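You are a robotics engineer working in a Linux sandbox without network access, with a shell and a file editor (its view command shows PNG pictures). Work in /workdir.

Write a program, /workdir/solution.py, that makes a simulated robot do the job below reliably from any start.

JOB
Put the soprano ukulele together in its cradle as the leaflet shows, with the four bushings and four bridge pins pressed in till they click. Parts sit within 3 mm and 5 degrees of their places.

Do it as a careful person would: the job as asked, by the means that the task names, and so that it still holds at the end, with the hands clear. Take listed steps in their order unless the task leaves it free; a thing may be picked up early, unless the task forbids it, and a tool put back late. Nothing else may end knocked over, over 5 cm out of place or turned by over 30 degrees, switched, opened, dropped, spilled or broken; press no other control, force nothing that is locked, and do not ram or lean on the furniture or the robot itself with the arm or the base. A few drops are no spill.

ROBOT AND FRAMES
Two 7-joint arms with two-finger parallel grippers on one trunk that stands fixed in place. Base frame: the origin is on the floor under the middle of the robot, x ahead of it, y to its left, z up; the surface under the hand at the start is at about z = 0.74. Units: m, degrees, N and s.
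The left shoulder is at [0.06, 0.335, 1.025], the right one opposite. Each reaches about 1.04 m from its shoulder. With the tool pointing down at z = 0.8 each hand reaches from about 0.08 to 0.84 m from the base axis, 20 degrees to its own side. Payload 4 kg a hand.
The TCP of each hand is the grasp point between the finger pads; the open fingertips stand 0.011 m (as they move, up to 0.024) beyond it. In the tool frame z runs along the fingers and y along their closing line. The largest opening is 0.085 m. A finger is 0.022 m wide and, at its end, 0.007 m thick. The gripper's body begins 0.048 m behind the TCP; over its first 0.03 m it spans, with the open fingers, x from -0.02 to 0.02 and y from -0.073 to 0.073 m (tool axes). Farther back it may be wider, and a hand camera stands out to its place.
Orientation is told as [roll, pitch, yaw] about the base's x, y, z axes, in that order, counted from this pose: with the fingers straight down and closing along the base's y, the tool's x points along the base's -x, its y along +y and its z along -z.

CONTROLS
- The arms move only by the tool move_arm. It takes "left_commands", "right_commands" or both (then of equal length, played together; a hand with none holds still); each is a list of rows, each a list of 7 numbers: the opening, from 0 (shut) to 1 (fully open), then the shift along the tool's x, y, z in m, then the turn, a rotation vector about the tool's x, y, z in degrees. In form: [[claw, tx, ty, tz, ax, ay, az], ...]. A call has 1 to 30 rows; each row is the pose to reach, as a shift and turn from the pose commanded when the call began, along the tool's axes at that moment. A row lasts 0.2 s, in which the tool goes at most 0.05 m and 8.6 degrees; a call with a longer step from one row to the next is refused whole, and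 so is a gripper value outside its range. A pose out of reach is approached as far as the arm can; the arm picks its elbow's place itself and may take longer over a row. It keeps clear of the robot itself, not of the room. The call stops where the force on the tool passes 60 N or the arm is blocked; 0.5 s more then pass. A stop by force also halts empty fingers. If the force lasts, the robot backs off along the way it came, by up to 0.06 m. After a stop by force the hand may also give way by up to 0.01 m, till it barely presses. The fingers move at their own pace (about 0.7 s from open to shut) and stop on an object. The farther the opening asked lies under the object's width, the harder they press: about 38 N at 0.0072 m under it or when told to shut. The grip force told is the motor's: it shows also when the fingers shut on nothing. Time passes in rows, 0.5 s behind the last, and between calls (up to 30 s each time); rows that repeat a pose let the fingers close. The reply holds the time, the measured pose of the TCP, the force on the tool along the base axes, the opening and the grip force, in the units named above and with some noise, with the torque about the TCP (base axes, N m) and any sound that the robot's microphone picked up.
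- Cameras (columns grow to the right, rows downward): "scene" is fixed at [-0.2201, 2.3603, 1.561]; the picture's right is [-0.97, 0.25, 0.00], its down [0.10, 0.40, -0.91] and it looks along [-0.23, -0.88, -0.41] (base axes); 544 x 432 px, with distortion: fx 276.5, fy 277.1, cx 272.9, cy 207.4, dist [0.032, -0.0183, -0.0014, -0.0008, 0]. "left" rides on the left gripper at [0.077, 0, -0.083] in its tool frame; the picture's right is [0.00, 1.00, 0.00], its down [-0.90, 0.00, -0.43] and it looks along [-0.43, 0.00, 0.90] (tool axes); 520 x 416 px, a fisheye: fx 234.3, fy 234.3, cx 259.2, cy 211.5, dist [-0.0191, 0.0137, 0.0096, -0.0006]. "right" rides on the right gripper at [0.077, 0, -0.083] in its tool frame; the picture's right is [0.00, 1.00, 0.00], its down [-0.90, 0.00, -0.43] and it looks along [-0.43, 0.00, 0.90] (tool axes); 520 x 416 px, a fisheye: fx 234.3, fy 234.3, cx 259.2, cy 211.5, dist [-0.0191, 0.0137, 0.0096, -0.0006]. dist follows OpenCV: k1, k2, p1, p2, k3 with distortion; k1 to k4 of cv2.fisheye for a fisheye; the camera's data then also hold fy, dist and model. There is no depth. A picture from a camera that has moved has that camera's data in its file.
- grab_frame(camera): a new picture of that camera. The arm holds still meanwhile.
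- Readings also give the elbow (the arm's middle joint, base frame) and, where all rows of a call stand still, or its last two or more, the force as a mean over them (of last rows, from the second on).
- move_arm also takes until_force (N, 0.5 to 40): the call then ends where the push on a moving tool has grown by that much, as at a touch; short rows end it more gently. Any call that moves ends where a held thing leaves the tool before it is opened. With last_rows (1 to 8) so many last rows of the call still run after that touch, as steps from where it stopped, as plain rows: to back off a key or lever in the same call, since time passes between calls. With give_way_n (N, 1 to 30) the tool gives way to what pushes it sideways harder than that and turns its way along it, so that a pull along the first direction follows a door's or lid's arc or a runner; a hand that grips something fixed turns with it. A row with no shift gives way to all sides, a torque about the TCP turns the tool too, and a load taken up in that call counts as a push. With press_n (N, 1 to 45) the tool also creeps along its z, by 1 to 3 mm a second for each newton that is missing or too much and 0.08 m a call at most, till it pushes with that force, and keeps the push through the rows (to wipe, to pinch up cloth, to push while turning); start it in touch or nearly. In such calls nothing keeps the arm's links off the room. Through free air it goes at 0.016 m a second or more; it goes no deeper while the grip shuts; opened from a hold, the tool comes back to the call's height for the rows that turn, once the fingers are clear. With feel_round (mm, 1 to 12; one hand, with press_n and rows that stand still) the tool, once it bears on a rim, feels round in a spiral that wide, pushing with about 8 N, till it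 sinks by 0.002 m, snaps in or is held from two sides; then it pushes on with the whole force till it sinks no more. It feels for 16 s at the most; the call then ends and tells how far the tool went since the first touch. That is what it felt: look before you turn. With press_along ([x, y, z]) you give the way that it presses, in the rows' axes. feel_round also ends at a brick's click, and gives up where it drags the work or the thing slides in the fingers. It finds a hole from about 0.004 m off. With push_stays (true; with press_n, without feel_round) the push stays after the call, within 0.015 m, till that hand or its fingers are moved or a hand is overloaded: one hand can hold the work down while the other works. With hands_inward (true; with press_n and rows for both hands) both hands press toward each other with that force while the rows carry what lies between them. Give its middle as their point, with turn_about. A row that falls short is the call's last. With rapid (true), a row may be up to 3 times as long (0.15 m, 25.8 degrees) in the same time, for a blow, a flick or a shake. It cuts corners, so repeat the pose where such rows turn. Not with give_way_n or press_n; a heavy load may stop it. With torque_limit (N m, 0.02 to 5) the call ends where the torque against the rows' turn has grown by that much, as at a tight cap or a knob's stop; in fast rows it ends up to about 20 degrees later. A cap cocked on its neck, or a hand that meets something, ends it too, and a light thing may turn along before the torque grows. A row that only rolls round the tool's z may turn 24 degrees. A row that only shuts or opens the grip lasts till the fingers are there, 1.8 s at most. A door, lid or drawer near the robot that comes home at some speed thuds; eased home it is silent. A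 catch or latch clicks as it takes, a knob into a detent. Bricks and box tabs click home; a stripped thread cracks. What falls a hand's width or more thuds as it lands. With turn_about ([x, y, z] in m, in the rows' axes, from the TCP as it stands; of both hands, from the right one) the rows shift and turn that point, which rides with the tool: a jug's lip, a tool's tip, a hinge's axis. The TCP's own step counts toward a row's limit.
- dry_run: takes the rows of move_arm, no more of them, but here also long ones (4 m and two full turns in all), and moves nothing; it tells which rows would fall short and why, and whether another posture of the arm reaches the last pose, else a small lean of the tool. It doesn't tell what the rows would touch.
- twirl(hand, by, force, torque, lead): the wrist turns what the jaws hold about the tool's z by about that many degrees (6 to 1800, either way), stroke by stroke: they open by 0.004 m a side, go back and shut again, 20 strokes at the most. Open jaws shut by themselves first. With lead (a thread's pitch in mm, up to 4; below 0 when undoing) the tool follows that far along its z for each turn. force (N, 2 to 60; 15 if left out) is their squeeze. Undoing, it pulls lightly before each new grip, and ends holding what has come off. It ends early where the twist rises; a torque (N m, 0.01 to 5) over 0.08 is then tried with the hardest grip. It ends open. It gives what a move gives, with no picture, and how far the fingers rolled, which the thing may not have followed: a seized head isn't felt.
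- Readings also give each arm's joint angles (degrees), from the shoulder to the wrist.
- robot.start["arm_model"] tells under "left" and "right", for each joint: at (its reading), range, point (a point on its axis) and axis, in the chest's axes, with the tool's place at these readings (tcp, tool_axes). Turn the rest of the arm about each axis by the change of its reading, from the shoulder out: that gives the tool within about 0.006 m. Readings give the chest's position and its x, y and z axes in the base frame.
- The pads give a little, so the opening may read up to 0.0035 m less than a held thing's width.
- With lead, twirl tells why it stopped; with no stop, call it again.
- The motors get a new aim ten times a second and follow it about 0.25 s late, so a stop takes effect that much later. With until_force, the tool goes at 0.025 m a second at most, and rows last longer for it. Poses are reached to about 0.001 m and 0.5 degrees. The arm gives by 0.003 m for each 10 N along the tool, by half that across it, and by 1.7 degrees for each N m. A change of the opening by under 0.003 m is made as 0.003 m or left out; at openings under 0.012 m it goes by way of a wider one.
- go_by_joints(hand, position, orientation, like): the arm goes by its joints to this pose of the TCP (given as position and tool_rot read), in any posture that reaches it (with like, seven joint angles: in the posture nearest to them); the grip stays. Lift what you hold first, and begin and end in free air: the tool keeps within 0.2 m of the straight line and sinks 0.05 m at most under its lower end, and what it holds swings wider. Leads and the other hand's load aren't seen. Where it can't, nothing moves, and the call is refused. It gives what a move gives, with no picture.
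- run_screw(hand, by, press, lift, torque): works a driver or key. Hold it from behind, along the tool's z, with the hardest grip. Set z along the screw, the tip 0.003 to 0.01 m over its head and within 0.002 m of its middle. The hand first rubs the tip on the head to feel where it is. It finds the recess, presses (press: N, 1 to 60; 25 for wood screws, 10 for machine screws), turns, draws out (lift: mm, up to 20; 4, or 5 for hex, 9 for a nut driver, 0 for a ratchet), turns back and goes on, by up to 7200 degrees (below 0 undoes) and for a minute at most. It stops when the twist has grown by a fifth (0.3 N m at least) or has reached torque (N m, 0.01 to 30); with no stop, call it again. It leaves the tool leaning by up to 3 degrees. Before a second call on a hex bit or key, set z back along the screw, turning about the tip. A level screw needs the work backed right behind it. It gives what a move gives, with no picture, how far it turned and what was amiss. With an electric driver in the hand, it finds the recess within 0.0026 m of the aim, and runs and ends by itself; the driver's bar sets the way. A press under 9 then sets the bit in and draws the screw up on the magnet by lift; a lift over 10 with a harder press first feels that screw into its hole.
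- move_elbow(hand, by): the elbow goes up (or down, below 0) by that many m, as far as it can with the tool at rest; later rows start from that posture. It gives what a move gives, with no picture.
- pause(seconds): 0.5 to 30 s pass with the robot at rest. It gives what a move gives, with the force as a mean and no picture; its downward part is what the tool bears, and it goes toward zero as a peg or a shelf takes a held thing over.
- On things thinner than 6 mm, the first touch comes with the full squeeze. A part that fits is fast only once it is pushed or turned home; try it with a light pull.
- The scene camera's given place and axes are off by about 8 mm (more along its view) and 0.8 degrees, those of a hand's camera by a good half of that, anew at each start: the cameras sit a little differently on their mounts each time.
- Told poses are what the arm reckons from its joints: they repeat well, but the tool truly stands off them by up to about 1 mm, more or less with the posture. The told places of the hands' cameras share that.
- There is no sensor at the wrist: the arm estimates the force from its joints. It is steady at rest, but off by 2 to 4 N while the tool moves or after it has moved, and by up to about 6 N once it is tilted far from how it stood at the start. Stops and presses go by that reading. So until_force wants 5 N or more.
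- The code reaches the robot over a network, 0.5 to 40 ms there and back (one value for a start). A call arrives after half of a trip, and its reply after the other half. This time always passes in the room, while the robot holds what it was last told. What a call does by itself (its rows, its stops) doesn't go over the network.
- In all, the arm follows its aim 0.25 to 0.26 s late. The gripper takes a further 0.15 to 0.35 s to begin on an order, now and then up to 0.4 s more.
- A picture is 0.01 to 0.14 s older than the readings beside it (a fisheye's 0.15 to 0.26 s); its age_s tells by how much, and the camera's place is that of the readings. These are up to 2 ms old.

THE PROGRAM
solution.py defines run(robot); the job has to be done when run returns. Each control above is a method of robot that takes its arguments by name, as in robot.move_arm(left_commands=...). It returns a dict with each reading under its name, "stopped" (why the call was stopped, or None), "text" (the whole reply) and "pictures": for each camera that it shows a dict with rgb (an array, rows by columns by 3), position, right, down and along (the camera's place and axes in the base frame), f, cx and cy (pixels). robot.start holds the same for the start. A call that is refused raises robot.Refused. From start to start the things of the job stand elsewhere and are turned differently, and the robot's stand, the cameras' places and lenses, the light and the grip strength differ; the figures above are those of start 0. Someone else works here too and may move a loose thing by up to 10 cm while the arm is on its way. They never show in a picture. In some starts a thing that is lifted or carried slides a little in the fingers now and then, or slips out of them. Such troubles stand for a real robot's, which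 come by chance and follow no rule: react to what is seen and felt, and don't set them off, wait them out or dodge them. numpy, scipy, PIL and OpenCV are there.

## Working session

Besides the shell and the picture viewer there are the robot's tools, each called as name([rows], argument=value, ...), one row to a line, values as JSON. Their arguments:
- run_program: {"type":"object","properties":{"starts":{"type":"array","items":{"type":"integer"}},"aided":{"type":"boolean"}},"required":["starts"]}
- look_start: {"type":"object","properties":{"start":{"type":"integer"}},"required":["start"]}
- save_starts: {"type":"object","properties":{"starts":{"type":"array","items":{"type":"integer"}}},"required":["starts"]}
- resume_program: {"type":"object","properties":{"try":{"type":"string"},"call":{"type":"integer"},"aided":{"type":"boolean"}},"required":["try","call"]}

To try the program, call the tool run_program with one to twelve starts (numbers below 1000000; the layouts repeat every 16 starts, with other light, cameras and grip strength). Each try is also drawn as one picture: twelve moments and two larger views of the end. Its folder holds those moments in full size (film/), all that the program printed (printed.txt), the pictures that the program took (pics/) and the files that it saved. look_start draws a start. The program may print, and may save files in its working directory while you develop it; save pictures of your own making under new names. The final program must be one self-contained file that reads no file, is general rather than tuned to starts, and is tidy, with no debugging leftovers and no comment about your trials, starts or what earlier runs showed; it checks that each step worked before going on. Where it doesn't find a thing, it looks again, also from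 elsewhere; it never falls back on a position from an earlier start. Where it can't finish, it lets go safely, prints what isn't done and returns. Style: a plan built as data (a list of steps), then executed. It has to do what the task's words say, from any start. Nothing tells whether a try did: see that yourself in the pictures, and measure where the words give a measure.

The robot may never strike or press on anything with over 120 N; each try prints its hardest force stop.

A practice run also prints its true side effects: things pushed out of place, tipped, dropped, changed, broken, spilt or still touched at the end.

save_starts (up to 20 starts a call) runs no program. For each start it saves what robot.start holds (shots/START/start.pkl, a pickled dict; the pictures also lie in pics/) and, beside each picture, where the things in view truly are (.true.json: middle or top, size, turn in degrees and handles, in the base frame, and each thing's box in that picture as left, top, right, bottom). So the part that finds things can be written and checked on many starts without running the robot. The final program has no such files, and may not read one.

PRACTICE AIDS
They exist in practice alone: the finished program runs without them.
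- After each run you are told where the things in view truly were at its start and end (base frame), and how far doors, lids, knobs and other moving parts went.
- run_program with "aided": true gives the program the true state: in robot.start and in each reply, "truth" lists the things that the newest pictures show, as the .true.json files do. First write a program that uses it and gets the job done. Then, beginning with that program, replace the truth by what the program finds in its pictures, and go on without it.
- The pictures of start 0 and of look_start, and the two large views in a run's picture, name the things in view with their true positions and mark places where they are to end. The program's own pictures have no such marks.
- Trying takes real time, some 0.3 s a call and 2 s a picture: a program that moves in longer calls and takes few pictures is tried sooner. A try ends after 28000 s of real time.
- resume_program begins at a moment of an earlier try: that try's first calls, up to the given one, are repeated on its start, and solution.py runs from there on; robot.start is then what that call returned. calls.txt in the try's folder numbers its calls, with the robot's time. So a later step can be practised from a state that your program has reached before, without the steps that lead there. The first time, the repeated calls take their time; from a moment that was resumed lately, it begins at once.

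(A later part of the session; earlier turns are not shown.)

```bash
cd /workdir && cat src/40_hand* src/50_bench*
```

```text
# ---------------------------------------------------------------- arms and hands

class Trouble(Exception):
    """A step did not work out."""


class Lost(Trouble):
    """A part is not where it was thought to be."""


def hand_underside(opening):
    """Points, in the tool's frame, on those faces of the hand that look toward its fingertips."""
    tip, half = fingertip(opening), opening / 2
    faces = [(-12, 12, half, half + 8.5, tip), (-10, 10, half, half + 15, tip - 5), (-15, 15, 0, half + 24, tip - 36),
             (-20, 20, 0, half + 37, tip - 44), (-21, 21, 0, 74, -48), (0, 102, 0, 26, -58), (-62, 0, 0, 40, -78)]
    return np.array([(x, side * y, z) for x0, x1, y0, y1, z in faces for side in (-1, 1)
                     for x in np.linspace(x0, x1, 9) for y in np.linspace(y0, y1, 7)])


class Arm:
    """The joints of one arm, for choosing postures that are far from their limits."""

    EASY = np.array([-10, 55, -35, 70, 30, 65, 0])
    SCALE = np.array([120, 120, 50, 200, 80, 200, 500])
    LOW = np.array([-110, 0, -110, 24, -120, 22, -155])
    HIGH = np.array([90, 95, 60, 130, 120, 102, 155])

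    def __init__(self, model, chest):
        self.at, self.range = np.array(model["at"]), np.array(model["range"])
        self.points = np.array(model["point"]) * 1000 + chest
        self.axes = unit(np.array(model["axis"]))
        self.tool = pose(np.array(model["tcp"]) * 1000 + chest,
                         Rotation.from_matrix(np.array(model["tool_axes"]).T).as_matrix())
        self.shoulder = self.points[1]
        self.wrist = apply(inv(self.tool), self.points[5])
        self.hand_sense = np.sign(self.axes[6] @ self.tool[:3, 2])

    def forward(self, joints):
        T = np.eye(4)
        for point, axis, angle in zip(self.points, self.axes, joints - self.at):
            step = turn(axis, angle)
            step[:3, 3] = point - step[:3, :3] @ point
            T = T @ step
        return T @ self.tool

    def stretch(self, tool):
        """How far the wrist is from the shoulder."""
        return norm(apply(tool, self.wrist) - self.shoulder)

    def posture(self, tool, seeds=None):
        """The easiest joint angles for a pose of the tool, and how awkward they are."""
        def strain(joints):
            miss = as_six(inv(tool) @ self.forward(joints))
            beyond = np.maximum(self.LOW - joints, 0) + np.maximum(joints - self.HIGH, 0)
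            return np.r_[miss[:3], 3 * miss[3:], (joints - self.EASY) / self.SCALE, beyond / 8]

        if seeds is None:
            seeds = [np.r_[self.EASY[:6], roll] for roll in (-120, 0, 120)]
        low, high = self.range[:, 0] + 3, self.range[:, 1] - 3
        best = min((optimize.least_squares(strain, np.clip(seed, low + 1, high - 1), bounds=(low, high),
                                           ftol=1e-3, max_nfev=40) for seed in seeds), key=lambda r: r.cost)
        return best.x, 2 * best.cost


class Hand:
    """One arm with its gripper and camera."""

    def __init__(self, robot, side):
        self.robot, self.side = robot, side
        start = robot.start
        self.arm = Arm(start["arm_model"][side], np.array(start["chest position"]) * 1000)
        self.offset = np.zeros(3)       # from the arm's readings to the places told for its camera
        self.balance = np.ones(3)
        self.clicked = False
        self.load = self.held = None    # the part that it holds, and that part's pose in the tool's frame
        self.least_gap = 0.0            # a narrower gap means that it has lost the part
        self.read(start)
        self.aim, self.opening = self.tool, min(self.gap, 85)
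        self.first_view = View(start["pictures"][side], self)
        self.told_mount = inv(self.tool) @ self.first_view.told
        self.mount = self.told_mount

    def read(self, reply):
        rotation = Rotation.from_euler("xyz", reply[f"{self.side}_tool_rot"], degrees=True).as_matrix()
        self.tool = pose(np.array(reply[f"{self.side}_position"]) * 1000 + self.offset, rotation) @ DOWN
        self.gap = reply[f"{self.side}_finger_gap"] * 1000
        self.force = np.array(reply[f"{self.side}_ft_force"])
        self.joints = np.array(reply[f"{self.side}_joint angles"])
        self.reply = reply
        self.clicked |= bool(re.search(r"heard:.*(snap|click)", reply.get("text", "")))
        return reply

    def look(self):
        view = View(self.robot.grab_frame(camera=self.side)["pictures"][self.side], self)
        self.tool = view.tool
        return view

    def learn_told_mount(self, readings, views):
        """Finds how the places told for the camera follow from the arm's readings."""
        terms = np.vstack([np.c_[T[:3, :3], np.eye(3)] for T in readings] + [0.05 * np.eye(6)[3:]])
        gaps = np.concatenate([view.told[:3, 3] - T[:3, 3] for T, view in zip(readings, views)] + [np.zeros(3)])
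        answer = np.linalg.lstsq(terms, gaps, rcond=None)[0]
        turns = Rotation.from_matrix([(inv(T) @ view.told)[:3, :3] for T, view in zip(readings, views)])
        self.told_mount = self.mount = pose(answer[:3], turns.mean().as_matrix())
        self.offset, self.aim = self.offset + answer[3:], pose(answer[3:]) @ self.aim
        self.tool = views[-1].tool

    def play(self, path, gain=0.4, **options):
        """Runs rows through some poses, and keeps track of the pose that the arm now aims at."""
        rows = [[self.opening / 85, *(as_six(inv(self.aim) @ T) * [0.001, 0.001, 0.001, 1, 1, 1]).tolist()]
                for T in path]
        reply = self.read(self.robot.move_arm(**{f"{self.side}_commands": rows}, **options))
        self.aim = path[-1]
        if reply["stopped"] or "press_n" in options:
            self.aim = self.tool
        elif norm(self.force) < 6:
            off = as_six(inv(self.aim) @ self.tool)
            self.aim = self.aim @ nudge(off * (1.0 if norm(off[:3]) > 0.9 or norm(off[3:]) > 1 else gain))
        if self.load and (self.gap < self.least_gap or "left the tool" in str(reply["stopped"])):
            self.load = None
            raise Lost("it slipped out of the fingers")
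        return reply

    def follow(self, path, **options):
        """Goes through some poses, until it is stopped or falls short."""
        for first in range(0, len(path), 30):
            rows = path[first:first + 30]
            reply = self.play(rows, **options)
            distance, angle = gap_between(self.tool, rows[-1])
            if reply["stopped"] or distance > 12 or angle > 1.5:
                break

    def way_to(self, target, pace=35.0, swing=7.0):
        """Poses along the straight way to a pose, so many millimetres and degrees apart.

        It rolls the way round that the last joint allows.
        """
        way = inv(self.aim) @ target
        roll = roll_of(way)
        tilt = as_six(way @ turn(Z, -roll))
        if abs(roll) > 90 or abs(roll) > 10 and abs(self.joints[6] + self.arm.hand_sense * roll) > 110:
            wanted = self.arm.hand_sense * (self.arm.posture(target)[0][6] - self.joints[6])
            roll += 360.0 * round((wanted - roll) / 360)
        count = int(np.ceil(max(norm(tilt[:3]) / pace, np.hypot(norm(tilt[3:]), roll) / swing, 1e-3)))
        return [self.aim @ nudge(tilt * k / count) @ turn(Z, roll * k / count) for k in range(1, count + 1)]

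    def move(self, target, opening=None, pace=35.0, settle=1, **options):
        """Goes straight to a pose, and stays there for some rows to settle."""
        if opening is not None:
            self.opening = opening
        self.follow(self.way_to(target, pace) + [target] * settle, **options)

    def travel(self, target, height, opening=None):
        """Goes up to a height, over to a pose and down to it."""
        if self.tool[2, 3] < height - 3:
            self.move(self.in_reach(at_height(self.aim, height), 719), settle=0)
        over = self.in_reach(at_height(target, max(height, target[2, 3])), 719)
        if max(gap_between(self.aim, over)) > 3:
            self.move(over, opening, settle=0)
        if gap_between(self.tool, over)[1] > 3 and not self.reply["stopped"]:
            note("JUMP", self.joints, gap_between(self.tool, over))
            self.rise(70)
            self.jump(self.in_reach(shift(z=70) @ over))
        self.move(target, opening, pace=20, settle=3)
        if gap_between(self.tool, target)[0] > 5 or gap_between(self.tool, target)[1] > 3:
            raise Trouble(f"the {self.side} hand did not get where it was sent")

    def jump(self, target, joints=None):
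        """Goes by its joints to a pose, in an easy posture."""
        if joints is None:
            joints = self.arm.posture(target)[0]
        angles = Rotation.from_matrix((target @ DOWN)[:3, :3]).as_euler("xyz", degrees=True)
        self.read(self.robot.go_by_joints(hand=self.side, orientation=angles.tolist(), like=joints.tolist(),
                                          position=((target[:3, 3] - self.offset) / 1000).tolist()))
        self.aim = self.tool

    def fingers(self, opening):
        self.opening, self.load = min(opening, 85), None
        self.play([self.aim] * 2)

    def lower(self, target, force=7.0, pace=1.5):
        """Goes to a pose until it meets some force, and tells how far above the pose it stands."""
        self.move(target, pace=pace, until_force=force)
        return self.tool[2, 3] - target[2, 3]

    def rise(self, distance, pace=20.0, **options):
        self.move(self.in_reach(shift(z=distance) @ self.tool, 719), pace=pace, **options)

    def rest(self, seconds=0.5):
        return self.read(self.robot.pause(seconds=seconds))

    def in_reach(self, tool, stretch=700):
        """The pose, drawn level toward the shoulder as far as needed."""
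        while self.arm.stretch(tool) > stretch:
            tool = pose(5 * unit((self.arm.shoulder - apply(tool, self.arm.wrist)) * (1, 1, 0))) @ tool
        return tool

    def leaning(self, tool, pivot, stretch=716, pitching=6):
        """The pose, leaned about a point of the tool as far as needed to reach it, mostly by pitching."""
        def leaned(angles):
            return tool @ pose(pivot) @ nudge(np.r_[0, 0, 0, angles, 0]) @ inv(pose(pivot))

        angles = np.zeros(2)
        while self.arm.stretch(leaned(angles)) > stretch and norm(angles) < 40:
            slope = np.array([self.arm.stretch(leaned(angles + d)) - self.arm.stretch(leaned(angles))
                              for d in 0.1 * np.eye(2)])
            angles -= 0.25 * unit(slope * (1, pitching))
        return leaned(angles)


# ---------------------------------------------------------------- the bench and the cameras

CLEAR = 55.0                    # an empty hand passes over everything with its TCP this high
SPRUCE = np.array([163, 134, 84])


def above(frame, x, y, z, yaw=0.0):
    """The tool pointing down at a point of a frame; at yaw 0 its camera is on the -x side."""
    return frame @ shift(x, y, z) @ turn(Z, yaw) @ DOWN


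class Bench:
    """The two hands and what they know of the work."""

    def __init__(self, robot):
        self.hands = {side: Hand(robot, side) for side in ("left", "right")}
        self.board = None               # the frame of the body as it was found in its cradle
        self.parts, self.views = [], []
        self.doubts = []                # parts that did not show where they were thought to be

    def height(self, z):
        return self.board[2, 3] + z

    def relief(self, without=None):
        return Relief(self.board, [part for part in self.parts if part is not without])

    @property
    def decoys(self):
        """What has been taken for a part more than once, and was none."""
        return [a for a, b in combinations(self.doubts, 2) if a.overlaps(b)]

    def loose(self, kind):
        return [part for part in self.parts if part.kind is kind and not part.fitted]

    def missing(self, kind):
        return kind.count - sum(part.kind is kind for part in self.parts)

    def park(self, hand):
        side = 1 if hand.side == "left" else -1
        spot = shift(400, side * 480, self.height(200)) @ turn(Z, side * 45) @ DOWN
        if gap_between(hand.tool, spot)[0] > 20:
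            hand.travel(spot, self.height(120))

    def take_hand(self, side):
        """One hand, with the other out of its way."""
        for other in self.hands.values():
            if other.side != side:
                self.park(other)
        return self.hands[side]

    def find_body(self):
        top = 740 - TABLE
        score, body = max((spot_body(hand.first_view, top) for hand in self.hands.values()), key=lambda f: f[0])
        for hand in self.hands.values():
            if score < 0.6:
                hand.move(shift(550, 150 * np.sign(hand.tool[1, 3]), 1080) @ DOWN)
                score, body = spot_body(hand.look(), top)
        if score < 0.6:
            raise Trouble("the body is not in sight")
        self.board = body

    def tune_camera(self, side):
        """Learns how a camera sits on its hand and how it renders colours, from views of the body."""
        hand = self.take_hand(side)
        sign = 1 if side == "left" else -1
        readings, views = [], []
        for x, y, z, yaw, lean in ((50, 0, 90, 0, 0), (0, 50, 70, 90, 0), (0, 20, 110, 90, 20), (-40, 0, 70, 180, 0)):
            spot = above(self.board, x, sign * (y + 40), z, sign * yaw) @ turn(Y, lean)
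            hand.travel(hand.in_reach(spot), self.height(CLEAR), 85)
            readings.append(hand.tool)
            views.append(hand.look())
        hand.learn_told_mount(readings, views)

        colours, seen = views[0].colours(Plot(self.board, (-45, 45), (40, 100), 3).points)
        hand.balance = hand.balance * SPRUCE / np.median(colours[seen], 0)
        fingers = [(view, finger_shape(view.gap), lambda x: inv(hand.mount @ nudge(x)) @ DOWN) for view in views]
        x, _ = refine(fingers, [4, 4, 2, 0, 0, 0], (16, 12, 8, 5, 3))
        hand.mount = hand.mount @ nudge(x)

        body = spot_body(views[0], self.height(0), self.board)[1]
        marks = [(view, BODY, lambda x, tool=view.tool: inv(tool @ hand.mount @ nudge(x)) @ body @ nudge(x[6:]))
                 for view in views]
        x, counts = refine(marks + fingers, [5, 5, 5, 0.6, 0.6, 0.6, 5, 5, 3, 0, 0, 3], (10, 8, 6, 4, 3, 2, 2))
        seen, fitting = np.sum(counts, 0)
        if fitting < 0.6 * seen:
            raise Trouble(f"the {side} camera's views of the body do not agree")
        hand.mount, self.board = hand.mount @ nudge(x), body @ nudge(x[6:])

    def look_from(self, hand, spots):
        """Pictures with the tool over some points of the workboard, each given with a yaw."""
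        views = []
        for x, y, z, yaw in spots:
            hand.travel(hand.in_reach(above(self.board, x, y, z, yaw)), self.height(max(z, CLEAR)), 85)
            views.append(hand.look())
        return views

    def survey(self, side, aside=0):
        """Takes pictures of one hand's half of the bench."""
        near, far = (110, 330) if side == "left" else (-140, -400)
        spots = [(50, near, 180), (50, far, 180), (-40, far, 0), (-40, near, 0)]
        self.views += self.look_from(self.take_hand(side), [(x - aside, y + aside, 110, yaw) for x, y, yaw in spots])

    def take_stock(self, kinds=KINDS):
        """Finds the parts that are not known yet in the pictures of the latest surveys."""
        for kind in kinds:
            self.parts += in_holders(self.views, kind, self.relief())[:self.missing(kind)]
        for kind in kinds:
            if self.missing(kind):
                self.parts += lying_about(self.views, kind, self.missing(kind), self.relief(), self.decoys)
        self.views = []

    def search_near(self, kind, point):
        """Looks for a part round a point, from close by and from two sides."""
        x, y, _ = apply(inv(self.board), point)
        views = self.look_from(self.take_hand(kind.side), [(min(x, 120) - 40, y - 25, 70, 180), (x + 40, y + 25, 70, 0)])
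        self.parts += in_holders(views, kind, self.relief())[:self.missing(kind)]
        if self.missing(kind):
            floor = apply(self.board, (x, y, BOARD))
            self.parts += lying_about(views, kind, self.missing(kind), self.relief(), self.decoys, floor, 220)

    def locate(self, kind):
        """Makes sure that a loose part of a kind is known, looking all over the bench if need be."""
        for aside in (0, 60, -50):
            for side in sorted(self.hands, key=lambda side: side != kind.side):
                if not self.loose(kind):
                    self.survey(side, aside)
                    self.take_stock([kind])
            if self.loose(kind):
                return
            self.doubts = []
        raise Trouble(f"no {kind.name} is in sight")
```

```bash
cd /workdir && cat src/60_work.py src/90_run.py
```

```text
# ---------------------------------------------------------------- taking and fitting parts

@dataclass(eq=False)
class Joint:
    """A place that a part goes to."""
    name: str
    kind: Kind
    base: Kind
    landmarks: Shape        # what shows of the base when the part's turn comes
    seat: np.ndarray        # the part's pose in the base's frame
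    entry: float            # how high over its seat the part meets its guides
    guided: float           # under this height its guides have surely taken it
    release: float = -2.0   # how far down the fingers take it
    push_at: float = 0.0    # the y on the part at which it is pressed home
    clicks: bool = False    # whether it has to be pressed in till it clicks
    part: Part = None


# part: its pose, spun to suit the grip; proper: whether it can be fitted with that grip
Grip = namedtuple("Grip", "tool opening part proper")


def upright_grip(kind, place):
    x, y, z, yaw = kind.grip
    return above(place @ turn(X, -kind.tip), x, y, z + fingertip(kind.width), yaw)


def reachable_grip(hand, kind, place):
    """The tool's pose for taking a part, leaned as far as needed; its higher pad still reaches the usual depth."""
    upright = upright_grip(kind, place)
    tool = hand.leaning(upright, Z * fingertip(kind.width))
    pitch, roll = abs((inv(upright) @ tool)[2, :2])
    return pose((kind.width / 2 * roll - 11 * pitch) * upright[:3, 2]) @ tool


def proper_grips(hand, part):
    """The grips with which a part can be fitted, the handiest first."""
    kind = part.kind
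    spins = [0] if kind.tip else range(0, 360, kind.period or 30)
    level = part.pose @ turn(Z, -heading(part.pose[:, 0])) if kind is BUSHINGS else part.pose
    places = sorted((level @ turn(Z, spin) for spin in spins), key=lambda T: -T[0, 0])
    return [Grip(reachable_grip(hand, kind, place), kind.width + play, place, True)
            for place in places for play in (12, 6)]


def rough_grips(part):
    """Grips that only serve to get a pin away from something, the firmest first."""
    frame, grips = part.pose @ turn(X, -PINS.tip), []
    for yaw in sorted(range(0, 360, 10), key=lambda yaw: abs(np.sin(np.radians(2 * yaw))).round(3)):
        point = PIN_LENGTH * np.cos(np.radians(yaw))
        low, high = min(-3.6, point - 1), max(3.6, point + 1)
        grips += [Grip(above(frame @ turn(Z, yaw), x, (low + high) / 2, PINS.grip[2] + fingertip(7)), high - low + 6,
                       part.pose, False) for x in (0, -5, 5, -8, 8)]
    return grips


def squared(kind, held):
    """A part's pose in the tool's frame once the pads have centred it and squared it up; a broad one keeps its list."""
    tip = shift(z=fingertip(kind.width))
    upright = upright_grip(kind, np.eye(4)) @ tip
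    kept = (1, 0, 1, kind.width > 20, 1, 0)
    return tip @ inv(upright @ nudge(as_six(inv(upright) @ inv(held) @ tip) * kept))


def misfit(part, seat):
    """How far a part is from a pose: across and up in millimetres, and in degrees."""
    off = inv(seat) @ part.pose
    way = apply(off, part.kind.shape.middle) - part.kind.shape.middle
    period = part.kind.period
    spin = (roll_of(off) + period / 2) % period - period / 2 if period else 0
    return norm(way[:2]), way[2], np.hypot(angle_between(off[:3, 2], Z), spin)


class Work(Bench):
    """The assembly, one part at a time."""

    def __init__(self, robot):
        super().__init__(robot)
        self.body = None
        self.done = []                  # the joints that have their parts

    def base_of(self, joint):
        if self.body is None:
            self.body = Part(BODIES, self.board, fitted=True)
        return next(part for part in [self.body] + self.parts if part.kind is joint.base)

    def seat_of(self, joint):
        return self.base_of(joint).pose @ joint.seat

    def choose_grip(self, hand, part):
        """The handiest grip for which there is room; if it can be helped, one that keeps the part in sight."""
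        relief = self.relief(without=part)
        grips = [grip for grip in proper_grips(hand, part) + (rough_grips(part) if part.kind is PINS else [])
                 if relief.leaves_room(grip.tool, grip.opening)]
        if not grips:
            raise Trouble(f"there is no room for the fingers beside the {part.kind.name}")
        return min(grips, key=lambda grip: (not grip.proper, not relief.in_sight((grip.tool @ hand.mount)[:3, 3],
                                                                                 part.middle)))

    def awkwardness(self, hand, part):
        try:
            return 0 if self.choose_grip(hand, part).proper else 1
        except Trouble:
            return 2

    def examine(self, hand, part):
        """Looks at a loose part from straight above and, for its height, from just short of taking it."""
        kind, views = part.kind, []
        for back, up in [(60, 35)] if kind is PINS else [(60, 35), (0, 16)]:
            grip = self.choose_grip(hand, part)
            spot = hand.in_reach(shift(z=up) @ grip.tool @ shift(x=-back), 719)
            while not self.relief().leaves_room(shift(z=-6) @ spot, grip.opening):
                spot = hand.in_reach(shift(z=4) @ spot, 719)
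            if back:
                hand.travel(spot, self.height(CLEAR), grip.opening)
            else:
                self.go(hand, spot, grip.opening)
            views += witnesses([hand.look()], part.middle, self.relief(without=part))
            if views:
                seen = fit(views, kind.shape, part.pose, [3, 3, 1.5 if len(views) > 1 else 0.5, 0.3, 0.3, 5])
                note("examine", kind.name, seen, part.pose)
                if seen.scores[0] < 0.8 * kind.least or seen.scores[-1] < 0.5 * kind.least:
                    self.doubts.append(part)
                    raise Lost("it is not where it was seen")
                part.pose = seen.pose

    def feel_floor(self, hand, grip):
        """Lowers the open fingers onto what a pin lies on; returns the grip for that height."""
        if hand.lower(shift(z=-2) @ grip.tool, 6, pace=3) > 4:
            return grip
        hand.lower(shift(z=-2.5) @ hand.tool, 6, pace=1)
        rise = hand.tool[2, 3] - fingertip(hand.gap) + 4.3 - grip.part[2, 3]
        note("floor", rise, hand.force)
        hand.move(shift(z=rise) @ grip.tool)
        return grip._replace(tool=shift(z=rise) @ grip.tool, part=shift(z=rise) @ grip.part)

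    def take(self, hand, part, grip):
        """Grips a part and lifts it off."""
        kind = part.kind
        self.go(hand, hand.in_reach(shift(z=14) @ grip.tool, 719), grip.opening)
        if kind is PINS:
            grip = self.feel_floor(hand, grip)
        else:
            hand.lower(grip.tool, 8, pace=4)
        if hand.tool[2, 3] > grip.tool[2, 3] + 2:
            raise Lost("something is in the way of the fingers")
        hand.fingers(0)
        note("grip", hand.gap, hand.tool[2, 3] - grip.tool[2, 3])
        if hand.gap < 0.5 * kind.width:
            raise Lost("the fingers closed on nothing")
        part.pose, held = grip.part, inv(hand.tool) @ grip.part
        hand.load, hand.held, hand.least_gap = part, squared(kind, held) if grip.proper else held, 0.45 * kind.width
        hand.rise(12, pace=4, until_force=12)
        if hand.reply["stopped"]:
            hand.move(grip.tool)
            hand.fingers(grip.opening)
            raise Lost("it does not come away")

    def glide(self, hand, target):
        """Goes to over a pose of the tool, keeping low over all that is on the way."""
        relief, points = self.relief(without=hand.load), hand_underside(max(hand.gap, hand.opening))
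        if hand.load:
            points = np.vstack([points, apply(hand.held, hand.load.kind.shape.bulk)])
        path = [hand.aim] + hand.way_to(target, pace=25)
        needs = [max(T[2, 3], T[2, 3] + 10 - min(relief.gap(apply(V, points)) for V in np.linspace(T, U, 4)))
                 for T, U in zip(path, path[1:] + path[-1:])]
        rows = np.arange(len(path))
        heights = (needs - 25 * np.maximum(abs(rows - rows[:, None] + 0.5) - 1.5, 0)).max(1)
        path = [hand.in_reach(at_height(T, height), 719) for T, height in zip(path, heights)]
        hand.follow(hand.way_to(path[0]) + path[1:])

    def go(self, hand, target, opening=0):
        """Takes a hand and its load to a pose of the tool; a long part is turned only once it is there."""
        hand.opening = opening
        if hand.load and hand.load.kind.long and gap_between(hand.tool, target)[1] > 30:
            self.glide(hand, pose(target[:3, 3], hand.tool[:3, :3]))
        if norm((target - hand.aim)[:2, 3]) > 3 or gap_between(hand.aim, target)[1] > 3:
            self.glide(hand, target)
        hand.travel(target, hand.aim[2, 3])

    def lay_aside(self, hand, keep_clear=()):
        """Lays the held part on the nearest free stretch of the workboard or the table."""
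        part, here = hand.load, hand.tool
        relief = Relief(self.board, [p for p in self.parts if p is not part] + list(keep_clear))
        corners = apply(here @ hand.held, part.kind.shape.corners) - here[:3, 3]
        patch = Plot(np.eye(4), *zip(corners.min(0)[:2] - 30, corners.max(0)[:2] + 30), 3).points
        spots = Plot(self.board, (-230, 130), (-420, 400), 10).points.reshape(-1, 3)
        for spot in spots[np.argsort(norm(spots - here[:3, 3]))]:
            floor = relief.under(patch + spot)
            target = at_height(pose(spot, here[:3, :3]), floor.max() - corners[:, 2].min())
            if np.ptp(floor) < 1 and floor.max() < self.height(BOARD + 1) and relief.leaves_room(shift(z=2) @ target, 85):
                break
        self.go(hand, shift(z=10) @ target)
        hand.lower(shift(z=-3) @ target, 6, pace=2)
        part.pose = hand.tool @ hand.held
        hand.fingers(hand.gap + 10)
        hand.rise(25)

    def look_at_hold(self, hand, taken):
        """Takes a picture and finds in it how the part sits in the fingers; returns the rest of the picture."""
        view, kind = hand.look(), hand.load.kind
        pivot = hand.tool @ (pose(taken[:3, 3]) if kind is PINS else shift(z=fingertip(kind.width)))
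        spread = {PINS: [1.5, 0.3, 0.15, 0, 10, 2]}.get(kind) or (
            [1, 0.3, 0.4, 1, 2, 1] if kind.period == 360 else [1, 0, 0.3, 0, 0.5, 0])
        seen = fit([view], kind.in_hand or kind.shape, hand.tool @ taken, spread, (5, 4, 3, 2, 2), pivot)
        note("hold", kind.name, seen, hand.tool @ taken, pivot)
        hand.held = inv(hand.tool) @ seen.pose if seen.score > 0.6 * kind.least else taken
        return view.behind(kind.shape.solids_at(hand.tool @ hand.held))

    def bare(self, part, views):
        """Some pictures, less the parts that have been fitted on top of one."""
        later = [other for other in self.parts if other.fitted and other.pose[2, 3] > part.pose[2, 3] + 2]
        return [view.behind([s for other in later for s in other.kind.shape.solids_at(other.pose)]) for view in views]

    def measure_base(self, joint, views):
        """Finds anew where a joint's base lies, and tells whether it showed; what has been fitted moves with it."""
        base = self.base_of(joint)
        level = self.height(sum(done.seat[2, 3] for done in self.done if done.part is base))
        guess = shift(*base.pose[:2, 3], level) @ turn(Z, heading(base.pose[:, 0]))
        seen = fit(self.bare(base, views), joint.landmarks, guess, [1.5, 1.5, 0.7, 0.1, 0.1, 0.5])
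        note("base", joint.base.name, seen, guess, self.seat_of(joint))
        if seen.score < 0.3:
            return False
        base.pose = seen.pose
        for done in self.done:
            if done.base is joint.base is not BODIES:
                done.part.pose = self.seat_of(done)
        return True

    def tool_at(self, hand, joint, height):
        """The tool's pose when the held part is at a height over its seat."""
        return self.seat_of(joint) @ shift(z=height) @ inv(hand.held)

    def line_up(self, hand, joint, taken):
        """Brings the held part just over its place, and measures both until the pictures ask for no more change."""
        kind, views = joint.kind, []
        if kind is PINS:
            lookouts = [self.tool_at(hand, joint, joint.entry + 10) @ shift(0, y, -70) for y in (30, -30)]
        else:
            lookouts = [self.tool_at(hand, joint, joint.entry + 22) @ (shift(y=45) if kind.long else shift(x=-60))]
        if hand.tool[2, 2] < -0.7:
            self.go(hand, self.upright(lookouts[0]) if kind is PINS else lookouts[0])
        for lookout in lookouts:
            if max(gap_between(hand.aim, lookout)) > 3:
                hand.move(lookout, settle=3)
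            views.append(self.look_at_hold(hand, taken))
        hand.move(self.tool_at(hand, joint, joint.entry + 16))
        for _ in range(3):
            hover = self.tool_at(hand, joint, joint.entry + (9 if kind is PINS else 6))
            hand.move(hover, pace=4, settle=3, until_force=8)
            entry = self.tool_at(hand, joint, joint.entry)
            if not self.measure_base(joint, views + [self.look_at_hold(hand, taken)]):
                raise Trouble(f"the {joint.base.name} is not where it was")
            if max(gap_between(entry, self.tool_at(hand, joint, joint.entry))) < 2.5:
                return

    def insert(self, hand, joint):
        """Lines the held part up with its place, tries lightly here and there till it goes in, and lets it go."""
        taken, hand.clicked = hand.held, False
        for offsets in joint.kind.tries:
            self.line_up(hand, joint, taken)
            for x, y in offsets:
                seated = self.seat_of(joint) @ shift(x, y) @ inv(hand.held)
                hand.move(shift(z=joint.entry + 2) @ seated, pace=4, settle=2)
                high = hand.lower(shift(z=joint.release) @ seated, 6) + joint.release
                note("lowered", x, y, high, hand.force, as_six(inv(seated) @ hand.tool))
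                if high < joint.guided:
                    joint.part, hand.load.pose = hand.load, hand.tool @ hand.held
                    hand.fingers(joint.kind.width + 7)
                    hand.rise(22)
                    return
                hand.move(at_height(hand.aim, seated[2, 3] + joint.entry + 3), pace=4, settle=0, until_force=8)
        raise Trouble("it does not go in")

    def upright(self, tool):
        """A pose that is pitched over, pitched back till the tool points down, a little higher."""
        return shift(z=25) @ pose(tool[:3, 3]) @ turn(Z, heading(tool[:3, 1]) - 90) @ DOWN

    def over_seat(self, joint, z):
        """The tool pointing down at a height over the spot at which a part is pressed."""
        frame = self.base_of(joint).pose @ pose(joint.seat[:3, 3])
        return above(frame, 0, joint.push_at, z, joint.kind.grip[3])

    def touch(self, hand, joint):
        """Sets the fingertips on a part, close astride a tuner's post; returns their pose were it home."""
        opening = 6 if joint.kind is BUSHINGS else 0
        home = self.over_seat(joint, (3.7 if joint.kind is PINS else 0) + fingertip(opening))
        home = hand.leaning(home, Z * fingertip(opening), 712)
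        hand.travel(shift(z=20) @ home, hand.tool[2, 3], 2 * opening)
        if opening:
            hand.lower(shift(z=3.5) @ home, 6, pace=4)
            hand.fingers(opening)
            note("astride", hand.tool[2, 3] - home[2, 3], hand.gap, hand.force, hand.reply[hand.side + "_grip_force"])
        hand.lower(shift(z=-3) @ home, 6, pace=2)
        note("touch", hand.tool[2, 3] - home[2, 3], hand.gap, hand.force)
        if hand.tool[2, 3] < home[2, 3] - 2.3:
            raise Lost("it is not in its place")
        return home

    def press(self, hand, home, forces):
        """Presses on what the fingers touch, ever harder until it clicks; tells whether it did."""
        for force in forces:
            high = hand.lower(shift(z=-20) @ home, force, pace=1) - 20
            note("pushed", force, high, hand.gap, hand.force, hand.reply[hand.side + "_grip_force"], hand.clicked)
            hand.move(hand.tool)
            if hand.clicked:
                break
        if hand.opening:
            hand.fingers(20)
        hand.rise(22)
        return hand.clicked

    def look_at_place(self, hand, joint):
        """Two pictures of a part's place, from which its base is measured anew."""
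        views = []
        for back in (0, 60):
            spot = hand.in_reach(self.over_seat(joint, 45) @ shift(x=-back), 712)
            hand.travel(spot, spot[2, 3], 70)
            views.append(hand.look())
        self.measure_base(joint, [view.behind(joint.kind.shape.solids_at(joint.part.pose)) for view in views])
        return views

    def inspect(self, joint, views):
        """Finds a part at its place in some pictures; returns its misfit."""
        kind, seat = joint.kind, self.seat_of(joint)
        spread = [1.5, 1.5, 3, 0, 0, 0] if joint.clicks else [1.5, 1.5, 3, 2, 2, 2]
        seen = fit(self.bare(joint.part, views), PIN_HEAD if kind is PINS else kind.shape, seat, spread)
        note("inspect", kind.name, seen, seat)
        if seen.score < 0.6 * kind.least:
            raise Lost("it does not show in its place")
        joint.part.pose = seen.pose
        return misfit(joint.part, seat)

    def settle_in(self, hand, joint):
        """Checks a part that was let go in its place, and presses it down if it stands proud."""
        for force in (14, 25, None):
            across, up, angle = self.inspect(joint, self.look_at_place(hand, joint))
            note("misfit", across, up, angle)
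            if across < 2 and abs(up) < (1.5 if force == 14 else 2.2) and angle < 3:
                return
            if force is None or across > 3.5 or angle > 15:
                raise Trouble("it does not sit in its place")
            self.press(hand, self.touch(hand, joint), [force])

    def click_in(self, hand, joint):
        """Presses a part that was let go in its place until it clicks."""
        if joint.kind is PINS:
            hand.move(self.upright(hand.tool))
        self.look_at_place(hand, joint)
        if not self.press(hand, self.touch(hand, joint), (26, 33, 40)):
            raise Trouble("it does not click")

    def fetch(self, hand, part):
        """Takes a part so that it can be fitted, moving it to a free place first if need be."""
        for _ in range(3):
            self.examine(hand, part)
            grip = self.choose_grip(hand, part)
            self.take(hand, part, grip)
            if grip.proper:
                return
            self.lay_aside(hand)
        raise Trouble("it cannot be got at")

    def let_go(self, hand):
        """Leaves a hand empty, pointing down and clear of the work."""
        if not hand.load:
            hand.fingers(hand.gap + 6)
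        hand.rise(25)
        if hand.tool[2, 2] > -0.7:
            hand.move(self.upright(hand.tool))
        if hand.load:
            self.lay_aside(hand)

    def recover(self, hand, part, trouble):
        """Empties the hand after a mishap with a part, and looks for the part if it is gone."""
        print(f"The {part.kind.name}: {trouble}.")
        note("TROUBLE", as_six(inv(self.board) @ hand.tool))
        point = hand.tool[:3, 3]
        try:
            self.let_go(hand)
        except Lost as slip:
            return self.recover(hand, part, slip)
        if isinstance(trouble, Lost):
            self.parts.remove(part)
            self.search_near(part.kind, point)

    def assemble(self, joint):
        """Fits a part, starting anew whenever something goes wrong."""
        for _ in range(8):
            self.locate(joint.kind)
            hand = self.take_hand(joint.kind.side)
            part = min(self.loose(joint.kind), key=lambda part: (part is not joint.part, self.awkwardness(hand, part)))
            try:
                self.fetch(hand, part)
                self.insert(hand, joint)
                (self.click_in if joint.clicks else self.settle_in)(hand, joint)
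            except Trouble as trouble:
                self.recover(hand, part, trouble)
            else:
                part.pose, part.fitted = self.seat_of(joint), True
                self.done.append(joint)
                return
        raise Trouble("it went wrong every time")

    def make_way(self, joint):
        """Moves the pins that could not be got at once the part of a joint is in its place."""
        fitted = Part(joint.kind, self.seat_of(joint))
        for _ in range(6):
            pins = [pin for pin in self.loose(PINS) if (abs(apply(inv(fitted.pose), pin.middle)[:2] + (0, 145)) < (60, 155)).all()]
            if not pins:
                return
            hand = self.take_hand(PINS.side)
            try:
                self.examine(hand, pins[0])
                self.take(hand, pins[0], self.choose_grip(hand, pins[0]))
                self.lay_aside(hand, [fitted])
            except Trouble as trouble:
                self.recover(hand, pins[0], trouble)

    def check(self, joints):
        """Looks whether some parts that lie close together still sit in their places."""
        hand = self.take_hand(joints[0].kind.side)
        hand.rise(30)
        views = self.look_at_place(hand, joints[0])
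        for joint in joints:
            across, up, angle = self.inspect(joint, views)
            note("misfit", across, up, angle)
            if np.hypot(across, up) > 3 or angle > 5:
                print(f"{joint.name} has left its place")

    def stand_clear(self):
        for hand in self.hands.values():
            self.let_go(hand)
            self.park(hand)


# ---------------------------------------------------------------- the plan

def make_plan():
    """The steps in the leaflet's order, each as (what it achieves, action, arguments)."""
    joints = [
        Joint("the neck", NECKS, BODIES, BODY, shift(0, -73.2, 0), entry=39, guided=12, push_at=-12),
        Joint("the fretboard", FRETBOARDS, NECKS, NECK, shift(0, -171.6, 5), entry=5.6, guided=4.5, push_at=112),
        Joint("the nut", NUTS, NECKS, HEAD, shift(0, -175.05, 7.4), entry=8.6, guided=3.2),
        *[Joint(f"bushing {n}", BUSHINGS, NECKS, HEAD, shift(x, y, 3.5), entry=15, guided=11, release=1.8, clicks=True)
          for n, (x, y) in enumerate(POSTS, 1)],
        Joint("the bridge", BRIDGES, BODIES, BODY, shift(0, 107, 8), entry=6, guided=2.5),
        Joint("the saddle", SADDLES, BRIDGES, BRIDGE, shift(0, -6.95, 4.5), entry=5.5, guided=2.5),
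        *[Joint(f"pin {n}", PINS, BRIDGES, BRIDGE, shift(x, 5, 4.9) @ turn(Z, 33), entry=16.3, guided=10, release=5.5,
                clicks=True) for n, x in enumerate(STRINGS[::-1], 1)],
    ]
    return [
        ("find the body", Work.find_body),
        ("tune the left camera", Work.tune_camera, "left"),
        ("look over the left half of the bench", Work.survey, "left"),
        ("tune the right camera", Work.tune_camera, "right"),
        ("look over the right half of the bench", Work.survey, "right"),
        ("find the parts", Work.take_stock),
        ("make way for the neck", Work.make_way, joints[0]),
        *[(f"fit {joint.name}", Work.assemble, joint) for joint in joints],
        ("check the bridge, the saddle and the pins", Work.check, [joints[8], joints[7], *joints[9:]]),
        ("check the nut and the bushings", Work.check, [*joints[3:7], joints[2]]),
        ("check the neck and the fretboard", Work.check, [joints[1], joints[0]]),
        ("take the hands away", Work.stand_clear),
    ]
```

```bash
cd /workdir && cat dev/harness.py dev/devtools.py dev/ed.py dev/show.py dev/crop.py dev/track.py dev/pinview.py; ls runs | tail -20; nproc
```

```text
# ---- dev harness
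import pickle as _pk, time as _tm, traceback as _tb, sys as _sys, io as _io
np.set_printoptions(precision=2, suppress=True, linewidth=200)
LOG = []; DEV = {}; _NOTES = open('notes.txt', 'w'); _R = {}; _TRACE = open('trace.txt', 'w')
def _fmt(a):
    if isinstance(a, (float, np.floating)): return '%.2f' % a
    return str(a)
def note(*a):
    a = list(a)
    for i, x in enumerate(a):
        if isinstance(x, Fit):
            G = a[i + 1]; axes = a[i + 2] if len(a) > i + 2 else G
            a = a[:i] + [as_six(inv(axes) @ x.pose @ inv(G) @ axes), x.scores, '#%d' % (len(LOG) - 1)]
            LOG[-1].setdefault('fits', []).append((a[0], a[1], x.pose, G)); break
    r = _R.get('r')
    _NOTES.write('%4d %6.1f ' % (r.n if r else 0, r.t if r else 0) + ' '.join(map(_fmt, a)) + '\n'); _NOTES.flush()
_print = print
def print(*a):
    _print(*a); note('PRINT', *a)
def _logged_look(self):
    g = self.robot.grab_frame(camera=self.side)
    view = View(g['pictures'][self.side], self)
    self.tool = view.tool
    view.entry = dict(side=self.side, pic=g['pictures'][self.side], gap=self.gap, truth=g.get('truth'), mount=self.mount, told_mount=self.told_mount, balance=self.balance, t=self.reply.get('t'), n=len(LOG))
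    LOG.append(view.entry)
    return view
Hand.look = _logged_look
def dump(**more):
    _pk.dump((LOG, more), open('log.pkl', 'wb'))
def truth(reply, name):
    return [(t['centre'], t['yaw'], t['tilt']) for t in reply.get('truth') or [] if name in t['name']]
class _Counting:
    """wraps the robot: counts calls, notes sounds and stops"""
    def __init__(s, robot): s._r = robot; s.n = 0; s.t = 0; s.start = robot.start; s.Refused = robot.Refused; _R['r'] = s
    def __getattr__(s, k):
        f = getattr(s._r, k)
        def g(*a, **kw):
            r = f(*a, **kw); s.n += 1; s.t = r.get('t', s.t)
            ex = [l[:230] for l in r['text'].split('\n') if not l.startswith(('left_', 'right_', 'chest', 't:')) and 'joints allow' not in l and 'changed by as much' not in l and k != 'grab_frame']
            if ex: note('   >', *ex)
            side = 'left' if 'left_commands' in kw or kw.get('hand') == 'left' else 'right'
            if k != 'grab_frame':
                rows = kw.get(side + '_commands', [[0]])
                _TRACE.write('%4d %6.1f %s %s rows %d open %.1f %s | pos %s rot %s gap %.1f grip %.0f F %s\n' % (s.n, s.t, k[:5], side[0], len(rows), rows[-1][0] * 85,
                    {a: b for a, b in kw.items() if a in ('until_force', 'press_n')} or '', np.array(r[side + '_position']) * 1000, np.array(r[side + '_tool_rot']),
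                    r[side + '_finger_gap'] * 1000, r[side + '_grip_force'], np.array(r[side + '_ft_force']))); _TRACE.flush()
            return r
        return g
def _kinds(): return {k.name: k for k in KINDS + [BODIES]}
def save_state(b, plan, name):
    P = lambda p: (p.kind.name, p.pose, p.fitted)
    d = dict(board=b.board, body=b.body.pose if b.body else None, parts=[P(p) for p in b.parts], call=_R['r'].n,
             joints={s[0]: b.parts.index(s[2].part) for s in plan if s[1] is Work.assemble and s[2].part in b.parts},
             hands={k: {a: v for a, v in h.__dict__.items() if a not in ('robot', 'reply', 'first_view', 'arm', 'load')} | {'arm': h.arm.__dict__} for k, h in b.hands.items()})
    _pk.dump(d, open('state_%s.pkl' % name, 'wb'))
def load_state(robot, plan, path):
    d = _pk.load(open(path, 'rb')); b = Work.__new__(Work); K = _kinds()
    b.board = d['board']; b.body = None if d['body'] is None else Part(BODIES, d['body'], True); b.doubts = []; b.views = []; b.done = []
    b.parts = [Part(K[n], T, f) for n, T, f in d['parts']]; b.hands = {}; robot.n = d['call']
    for s in plan:
        if s[0] in d['joints']: s[2].part = b.parts[d['joints'][s[0]]]; b.done += [s[2]] * s[2].part.fitted
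    r = robot.pause(seconds=0.5)
    for k, hd in d['hands'].items():
        h = Hand.__new__(Hand); h.__dict__.update(hd); h.arm = Arm.__new__(Arm); h.arm.__dict__.update(hd['arm']); h.robot = robot; h.load = h.held = None; h.read(r); b.hands[k] = h
    return b
def rel(A, B): return as_six(inv(A) @ B)
def dev_run(robot, resume=None, first=0, last=99):
    """resume: run folder whose state before step `first` is loaded"""
    robot = _Counting(robot); plan = make_plan(); t0 = _tm.time()
    work = load_state(robot, plan, '/workdir/runs/%s/state_%02d.pkl' % (resume, first)) if resume else Work(robot)
    try:
        for n, (what, action, *arguments) in enumerate(plan):
            if first <= n <= last:
                if n >= 6: save_state(work, plan, '%02d' % n)
                note('==== step', n, what, 'real %.0f' % (_tm.time() - t0))
                action(work, *arguments)
                if action is Work.take_stock: note([(p.kind.name, rel(work.board, p.pose)[:3].round().tolist()) for p in work.parts])
        save_state(work, plan, '%02d' % (min(last, len(plan) - 1) + 1))
    except Exception:
        note(_tb.format_exc()); _print('step', n, _tb.format_exc()[-120:])
    finally:
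        dump(body=work.board)
    return work, plan
import sys, glob, pickle, numpy as np, cv2
sys.path.insert(0,'/workdir/dev')
from mont import mont
np.set_printoptions(precision=2,suppress=True,linewidth=170)
def load(upto='99'):
    src=''.join(open(f).read() for f in sorted(glob.glob('/workdir/src/[0-9]*.py')) if f.split('/')[-1][:2]<=upto)
    import types; m=types.ModuleType('sol'); sys.modules['sol']=m; exec(compile(src,'sol','exec'),m.__dict__); return m
def overlay(m,view,items,sc=3,pad=12,box=None,gamma=0.7,size=None):
    pts=[]
    for shape,T in items:
        place=m.inv(view.camera)@T
        for e in shape.edges(m.inv(place)[:3,3]):
            if len(e.points)==0: continue
            L=m.apply(place,e.points); pts.append(view.lens(L)[view.sees(L)])
    px=np.vstack(pts) if pts else np.zeros((0,2))
    if box is None and len(px)==0: box=(0,0,519,415)
    if box is None: lo=np.maximum(px.min(0)-pad,0).astype(int); hi=np.minimum(px.max(0)+pad,[519,415]).astype(int)
    else: lo,hi=np.array(box[:2]),np.array(box[2:])
    if size: sc=size/max(hi-lo)
    im=cv2.resize((255*(view.rgb[lo[1]:hi[1],lo[0]:hi[0]]/255.)**gamma).astype(np.uint8),None,fx=sc,fy=sc,interpolation=cv2.INTER_CUBIC)
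    for q in ((px-lo+0.5)*sc-0.5): cv2.circle(im,(int(round(q[0]*16)),int(round(q[1]*16))),9,(0,255,255),-1,cv2.LINE_AA,4)
    return im
class FakeHand:
    def __init__(s,m,cal=None):
        s.told_mount=m.pose((76.8,0,-83),np.array([[0,1,0],[-0.90259,0,-0.43051],[-0.43051,0,0.90259]]).T)
        s.mount=s.told_mount@m.nudge(np.r_[cal[:3]*1000,np.degrees(cal[3:])]) if cal is not None else s.told_mount
        s.gap=85.; s.balance=np.ones(3)
def survey(m):
    S=pickle.load(open('/workdir/runs/004_start3/survey.pkl','rb')); p,c,dp=pickle.load(open('/workdir/dev/geo3.pkl','rb'))
    H={k:FakeHand(m,c[k]) for k in c}; D={}
    for s in S:
        H[s['side']].gap=s['gap']*1000; v=m.View(s['pic'],H[s['side']]); D[s['name']]=v
        if s['name'] in dp: v.told=m.pose(dp[s['name']][:3])@v.told@m.nudge(np.r_[0,0,0,np.degrees(dp[s['name']][3:]/1000)])
    return D
def shapefit(m,views,make,par,free,reaches=(4,3,2,2,2),verbose=True,sig=3):
    """make(par)->(shape,T); shape parameters by re-matching: point motion from solids' corners is approximated by nearest outline"""
    par=dict(par)
    for reach in reaches:
        shape,T=make(par); rows=[]; rs=[]; ws=[]
        alts=[make({**par,k:par[k]+0.05}) for k in free]
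        for v in views:
            place=m.inv(v.camera)@T
            P,q,n,w=m.match_edges(v,shape,place,reach)
            if len(P)==0: continue
            px=v.lens(m.apply(place,P)); r=((px-q)*n).sum(1); J=[]
            for sh,T2 in alts:
                pl=m.inv(v.camera)@T2; E=sh.edges(m.inv(pl)[:3,3])
                P2=v.lens(m.apply(pl,np.vstack([e.points for e in E])))
                k=np.linalg.norm(px[:,None]-P2[None],axis=2).argmin(1); d=((P2[k]-px)*n).sum(1)
                J.append(np.where(abs(d)<0.4,d,0)/0.05)
            rows.append(np.array(J).T); rs.append(r); ws.append(w)
        J=np.vstack(rows); r=np.concatenate(rs); w0=np.concatenate(ws); st=np.zeros(len(free))
        for wd in (0.8,0.5,0.3,0.25):
            w=3*w0/(1+((r+J@st)/(wd*reach))**2)**2; H=J.T@(w[:,None]*J)+np.eye(len(free))/sig**2
            st=-np.linalg.solve(H,J.T@(w*r))
        for k,s in zip(free,st): par[k]+=s
    sg=np.sqrt(np.diag(np.linalg.inv(H)))
    if verbose: print(' '.join('%s=%.2f(%.2f)'%(k,par[k],s) for k,s in zip(free,sg)),'n',len(r),'score %.2f'%((w0*(abs(r)<0.8)).sum()/len(r)))
    return par
class FakeRobot:
    def __init__(s,k): s.start=pickle.load(open('/workdir/shots/%d/start.pkl'%k,'rb'))
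def start_truth(k):
    import json; out={}
    for c in ('scene','left','right'):
        for t in json.load(open('/workdir/shots/%d/pics/000_%s.true.json'%(k,c)))['things']:
            if t['centre'] not in [u['centre'] for u in out.get(t['name'],[])]: out.setdefault(t['name'],[]).append(t)
    return out
def true_body(m,k):
    b=np.array(start_truth(k)['soprano ukulele body'][0]['centre'])*1000
    return m.shift(b[0],b[1]-44.4,b[2]+24.2)
def replay(m,run):
    LOG,more=pickle.load(open(glob.glob('/workdir/runs/%s*/log.pkl'%run)[0] if isinstance(run,str) and '/' not in run else run,'rb')); V=[]
    for e in LOG:
        h=FakeHand(m); h.gap=e['gap']; h.mount=e['mount']; h.told_mount=e['told_mount']; h.balance=e['balance']; h.side=e['side']
        v=m.View(e['pic'],h); v.entry=e; V.append(v)
    return V,more
def surveyed(m,k):
    f=glob.glob('/workdir/runs/01[78]_start%d/log.pkl'%k)[0]; V,more=replay(m,f); things={}
    for v in V:
        for t in v.entry['truth'] or []:
            if t['centre'] not in [u['centre'] for u in things.get(t['name'],[])]: things.setdefault(t['name'],[]).append(t)
    return V,more,things
def ortho(m,views,frame,xr,yr,cell):
    P=m.Plot(frame,xr,yr,cell); best=np.full(P.points.shape[:2],9e9); out=np.zeros(P.points.shape)
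    for v in views:
        c,s=v.colours(P.points); d=np.where(s,m.norm((P.points-v.camera[:3,3])[...,:2]),9e9); k=d<best; out[k]=c[k]; best[k]=d[k]
    return np.uint8(255*np.clip(out/255,0,1)**0.7)
def sub(path, old, new):
    s=open(path).read(); assert s.count(old)==1, (path, old[:60], s.count(old)); open(path,'w').write(s.replace(old,new))
def between(path, a, b, new):
    s=open(path).read(); i=s.index(a); j=s.index(b,i) if b else len(s); open(path,'w').write(s[:i]+new+s[j:])
import sys; sys.path.insert(0,'dev')
from devtools import *
m=load(); V,more=replay(m,sys.argv[1]); ims=[]; K={k.name:k for k in m.KINDS+[m.BODIES]}
size=int(sys.argv[3]) if len(sys.argv)>3 else 520; only=sys.argv[4] if len(sys.argv)>4 else None
for n in map(int,sys.argv[2].split(',')):
    v=V[n]; items=[(K[name].shape,T) for tag,name,T,G in v.entry.get('fits',[]) if only in (None,tag,name)]
    ims.append(overlay(m,v,items,size=size,pad=25,box=None if items else (0,0,519,415)))
mont(ims,min(len(ims),1600//size),'v/a.png',labels=sys.argv[2].split(','))
import sys; sys.path.insert(0,'dev')
from devtools import *
m=load(); V,more=replay(m,sys.argv[1]); box=eval(sys.argv[3]); ns=list(map(int,sys.argv[2].split(','))); cols=int(sys.argv[4]) if len(sys.argv)>4 else len(ns)
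sc=min(1600/cols/(box[2]-box[0]),900/(box[3]-box[1]))
mont([overlay(m,V[n],[],sc=sc,box=box) for n in ns],cols,'v/a.png',labels=ns)
import sys,glob,pickle,numpy as np
LOG,more=pickle.load(open(glob.glob('/workdir/runs/%s*/log.pkl'%sys.argv[1])[0],'rb'))
for name in sys.argv[2].split(','):
    last=None; out=[]
    for e in LOG:
        ts=[(np.round(np.array(t['centre'])*1000).astype(int).tolist(),t['yaw'],t['tilt']) for t in e['truth'] or [] if t['name'].endswith(name)]
        if ts and ts!=last: out.append('#%d %s'%(e['n'],' '.join('%d,%d,%d/%d/%d'%(*c,y,t) for c,y,t in ts))); last=ts
    print(name,' | '.join(out))
import sys; sys.path.insert(0,'dev')
from devtools import *
m=load(); ims=[]; labels=[]
for a in sys.argv[1:]:
    run,ns=a.split(':'); V,more=replay(m,run)
    for n in map(int,ns.split(',')):
        v=V[n]; F={tag:T for tag,name,T,G in v.entry['fits']}
        c=v.pixels(m.apply(F['hold'],(0,0,-16))).round().astype(int); box=(c[0]-30,c[1]-36,c[0]+30,c[1]+36)
        items=[(m.HELD_PIN,F['hold'])]+([(m.BRIDGE,F['base'])] if 'base' in F else [])
        ims+= [overlay(m,v,[],sc=6.5,box=box),overlay(m,v,items,sc=6.5,box=box)]; labels+=[run[-3:]+' %d'%n,'']
mont(ims,4,'v/a.png',labels=labels)
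024_start14
025_start14
026_start0
026_start1
027_start0
028_start1
029_start0
029_start1
029_start2
029_start3
030_start2
031_start2
032_start10
032_start11
032_start4
032_start5
032_start6
032_start7
032_start8
032_start9
2
```

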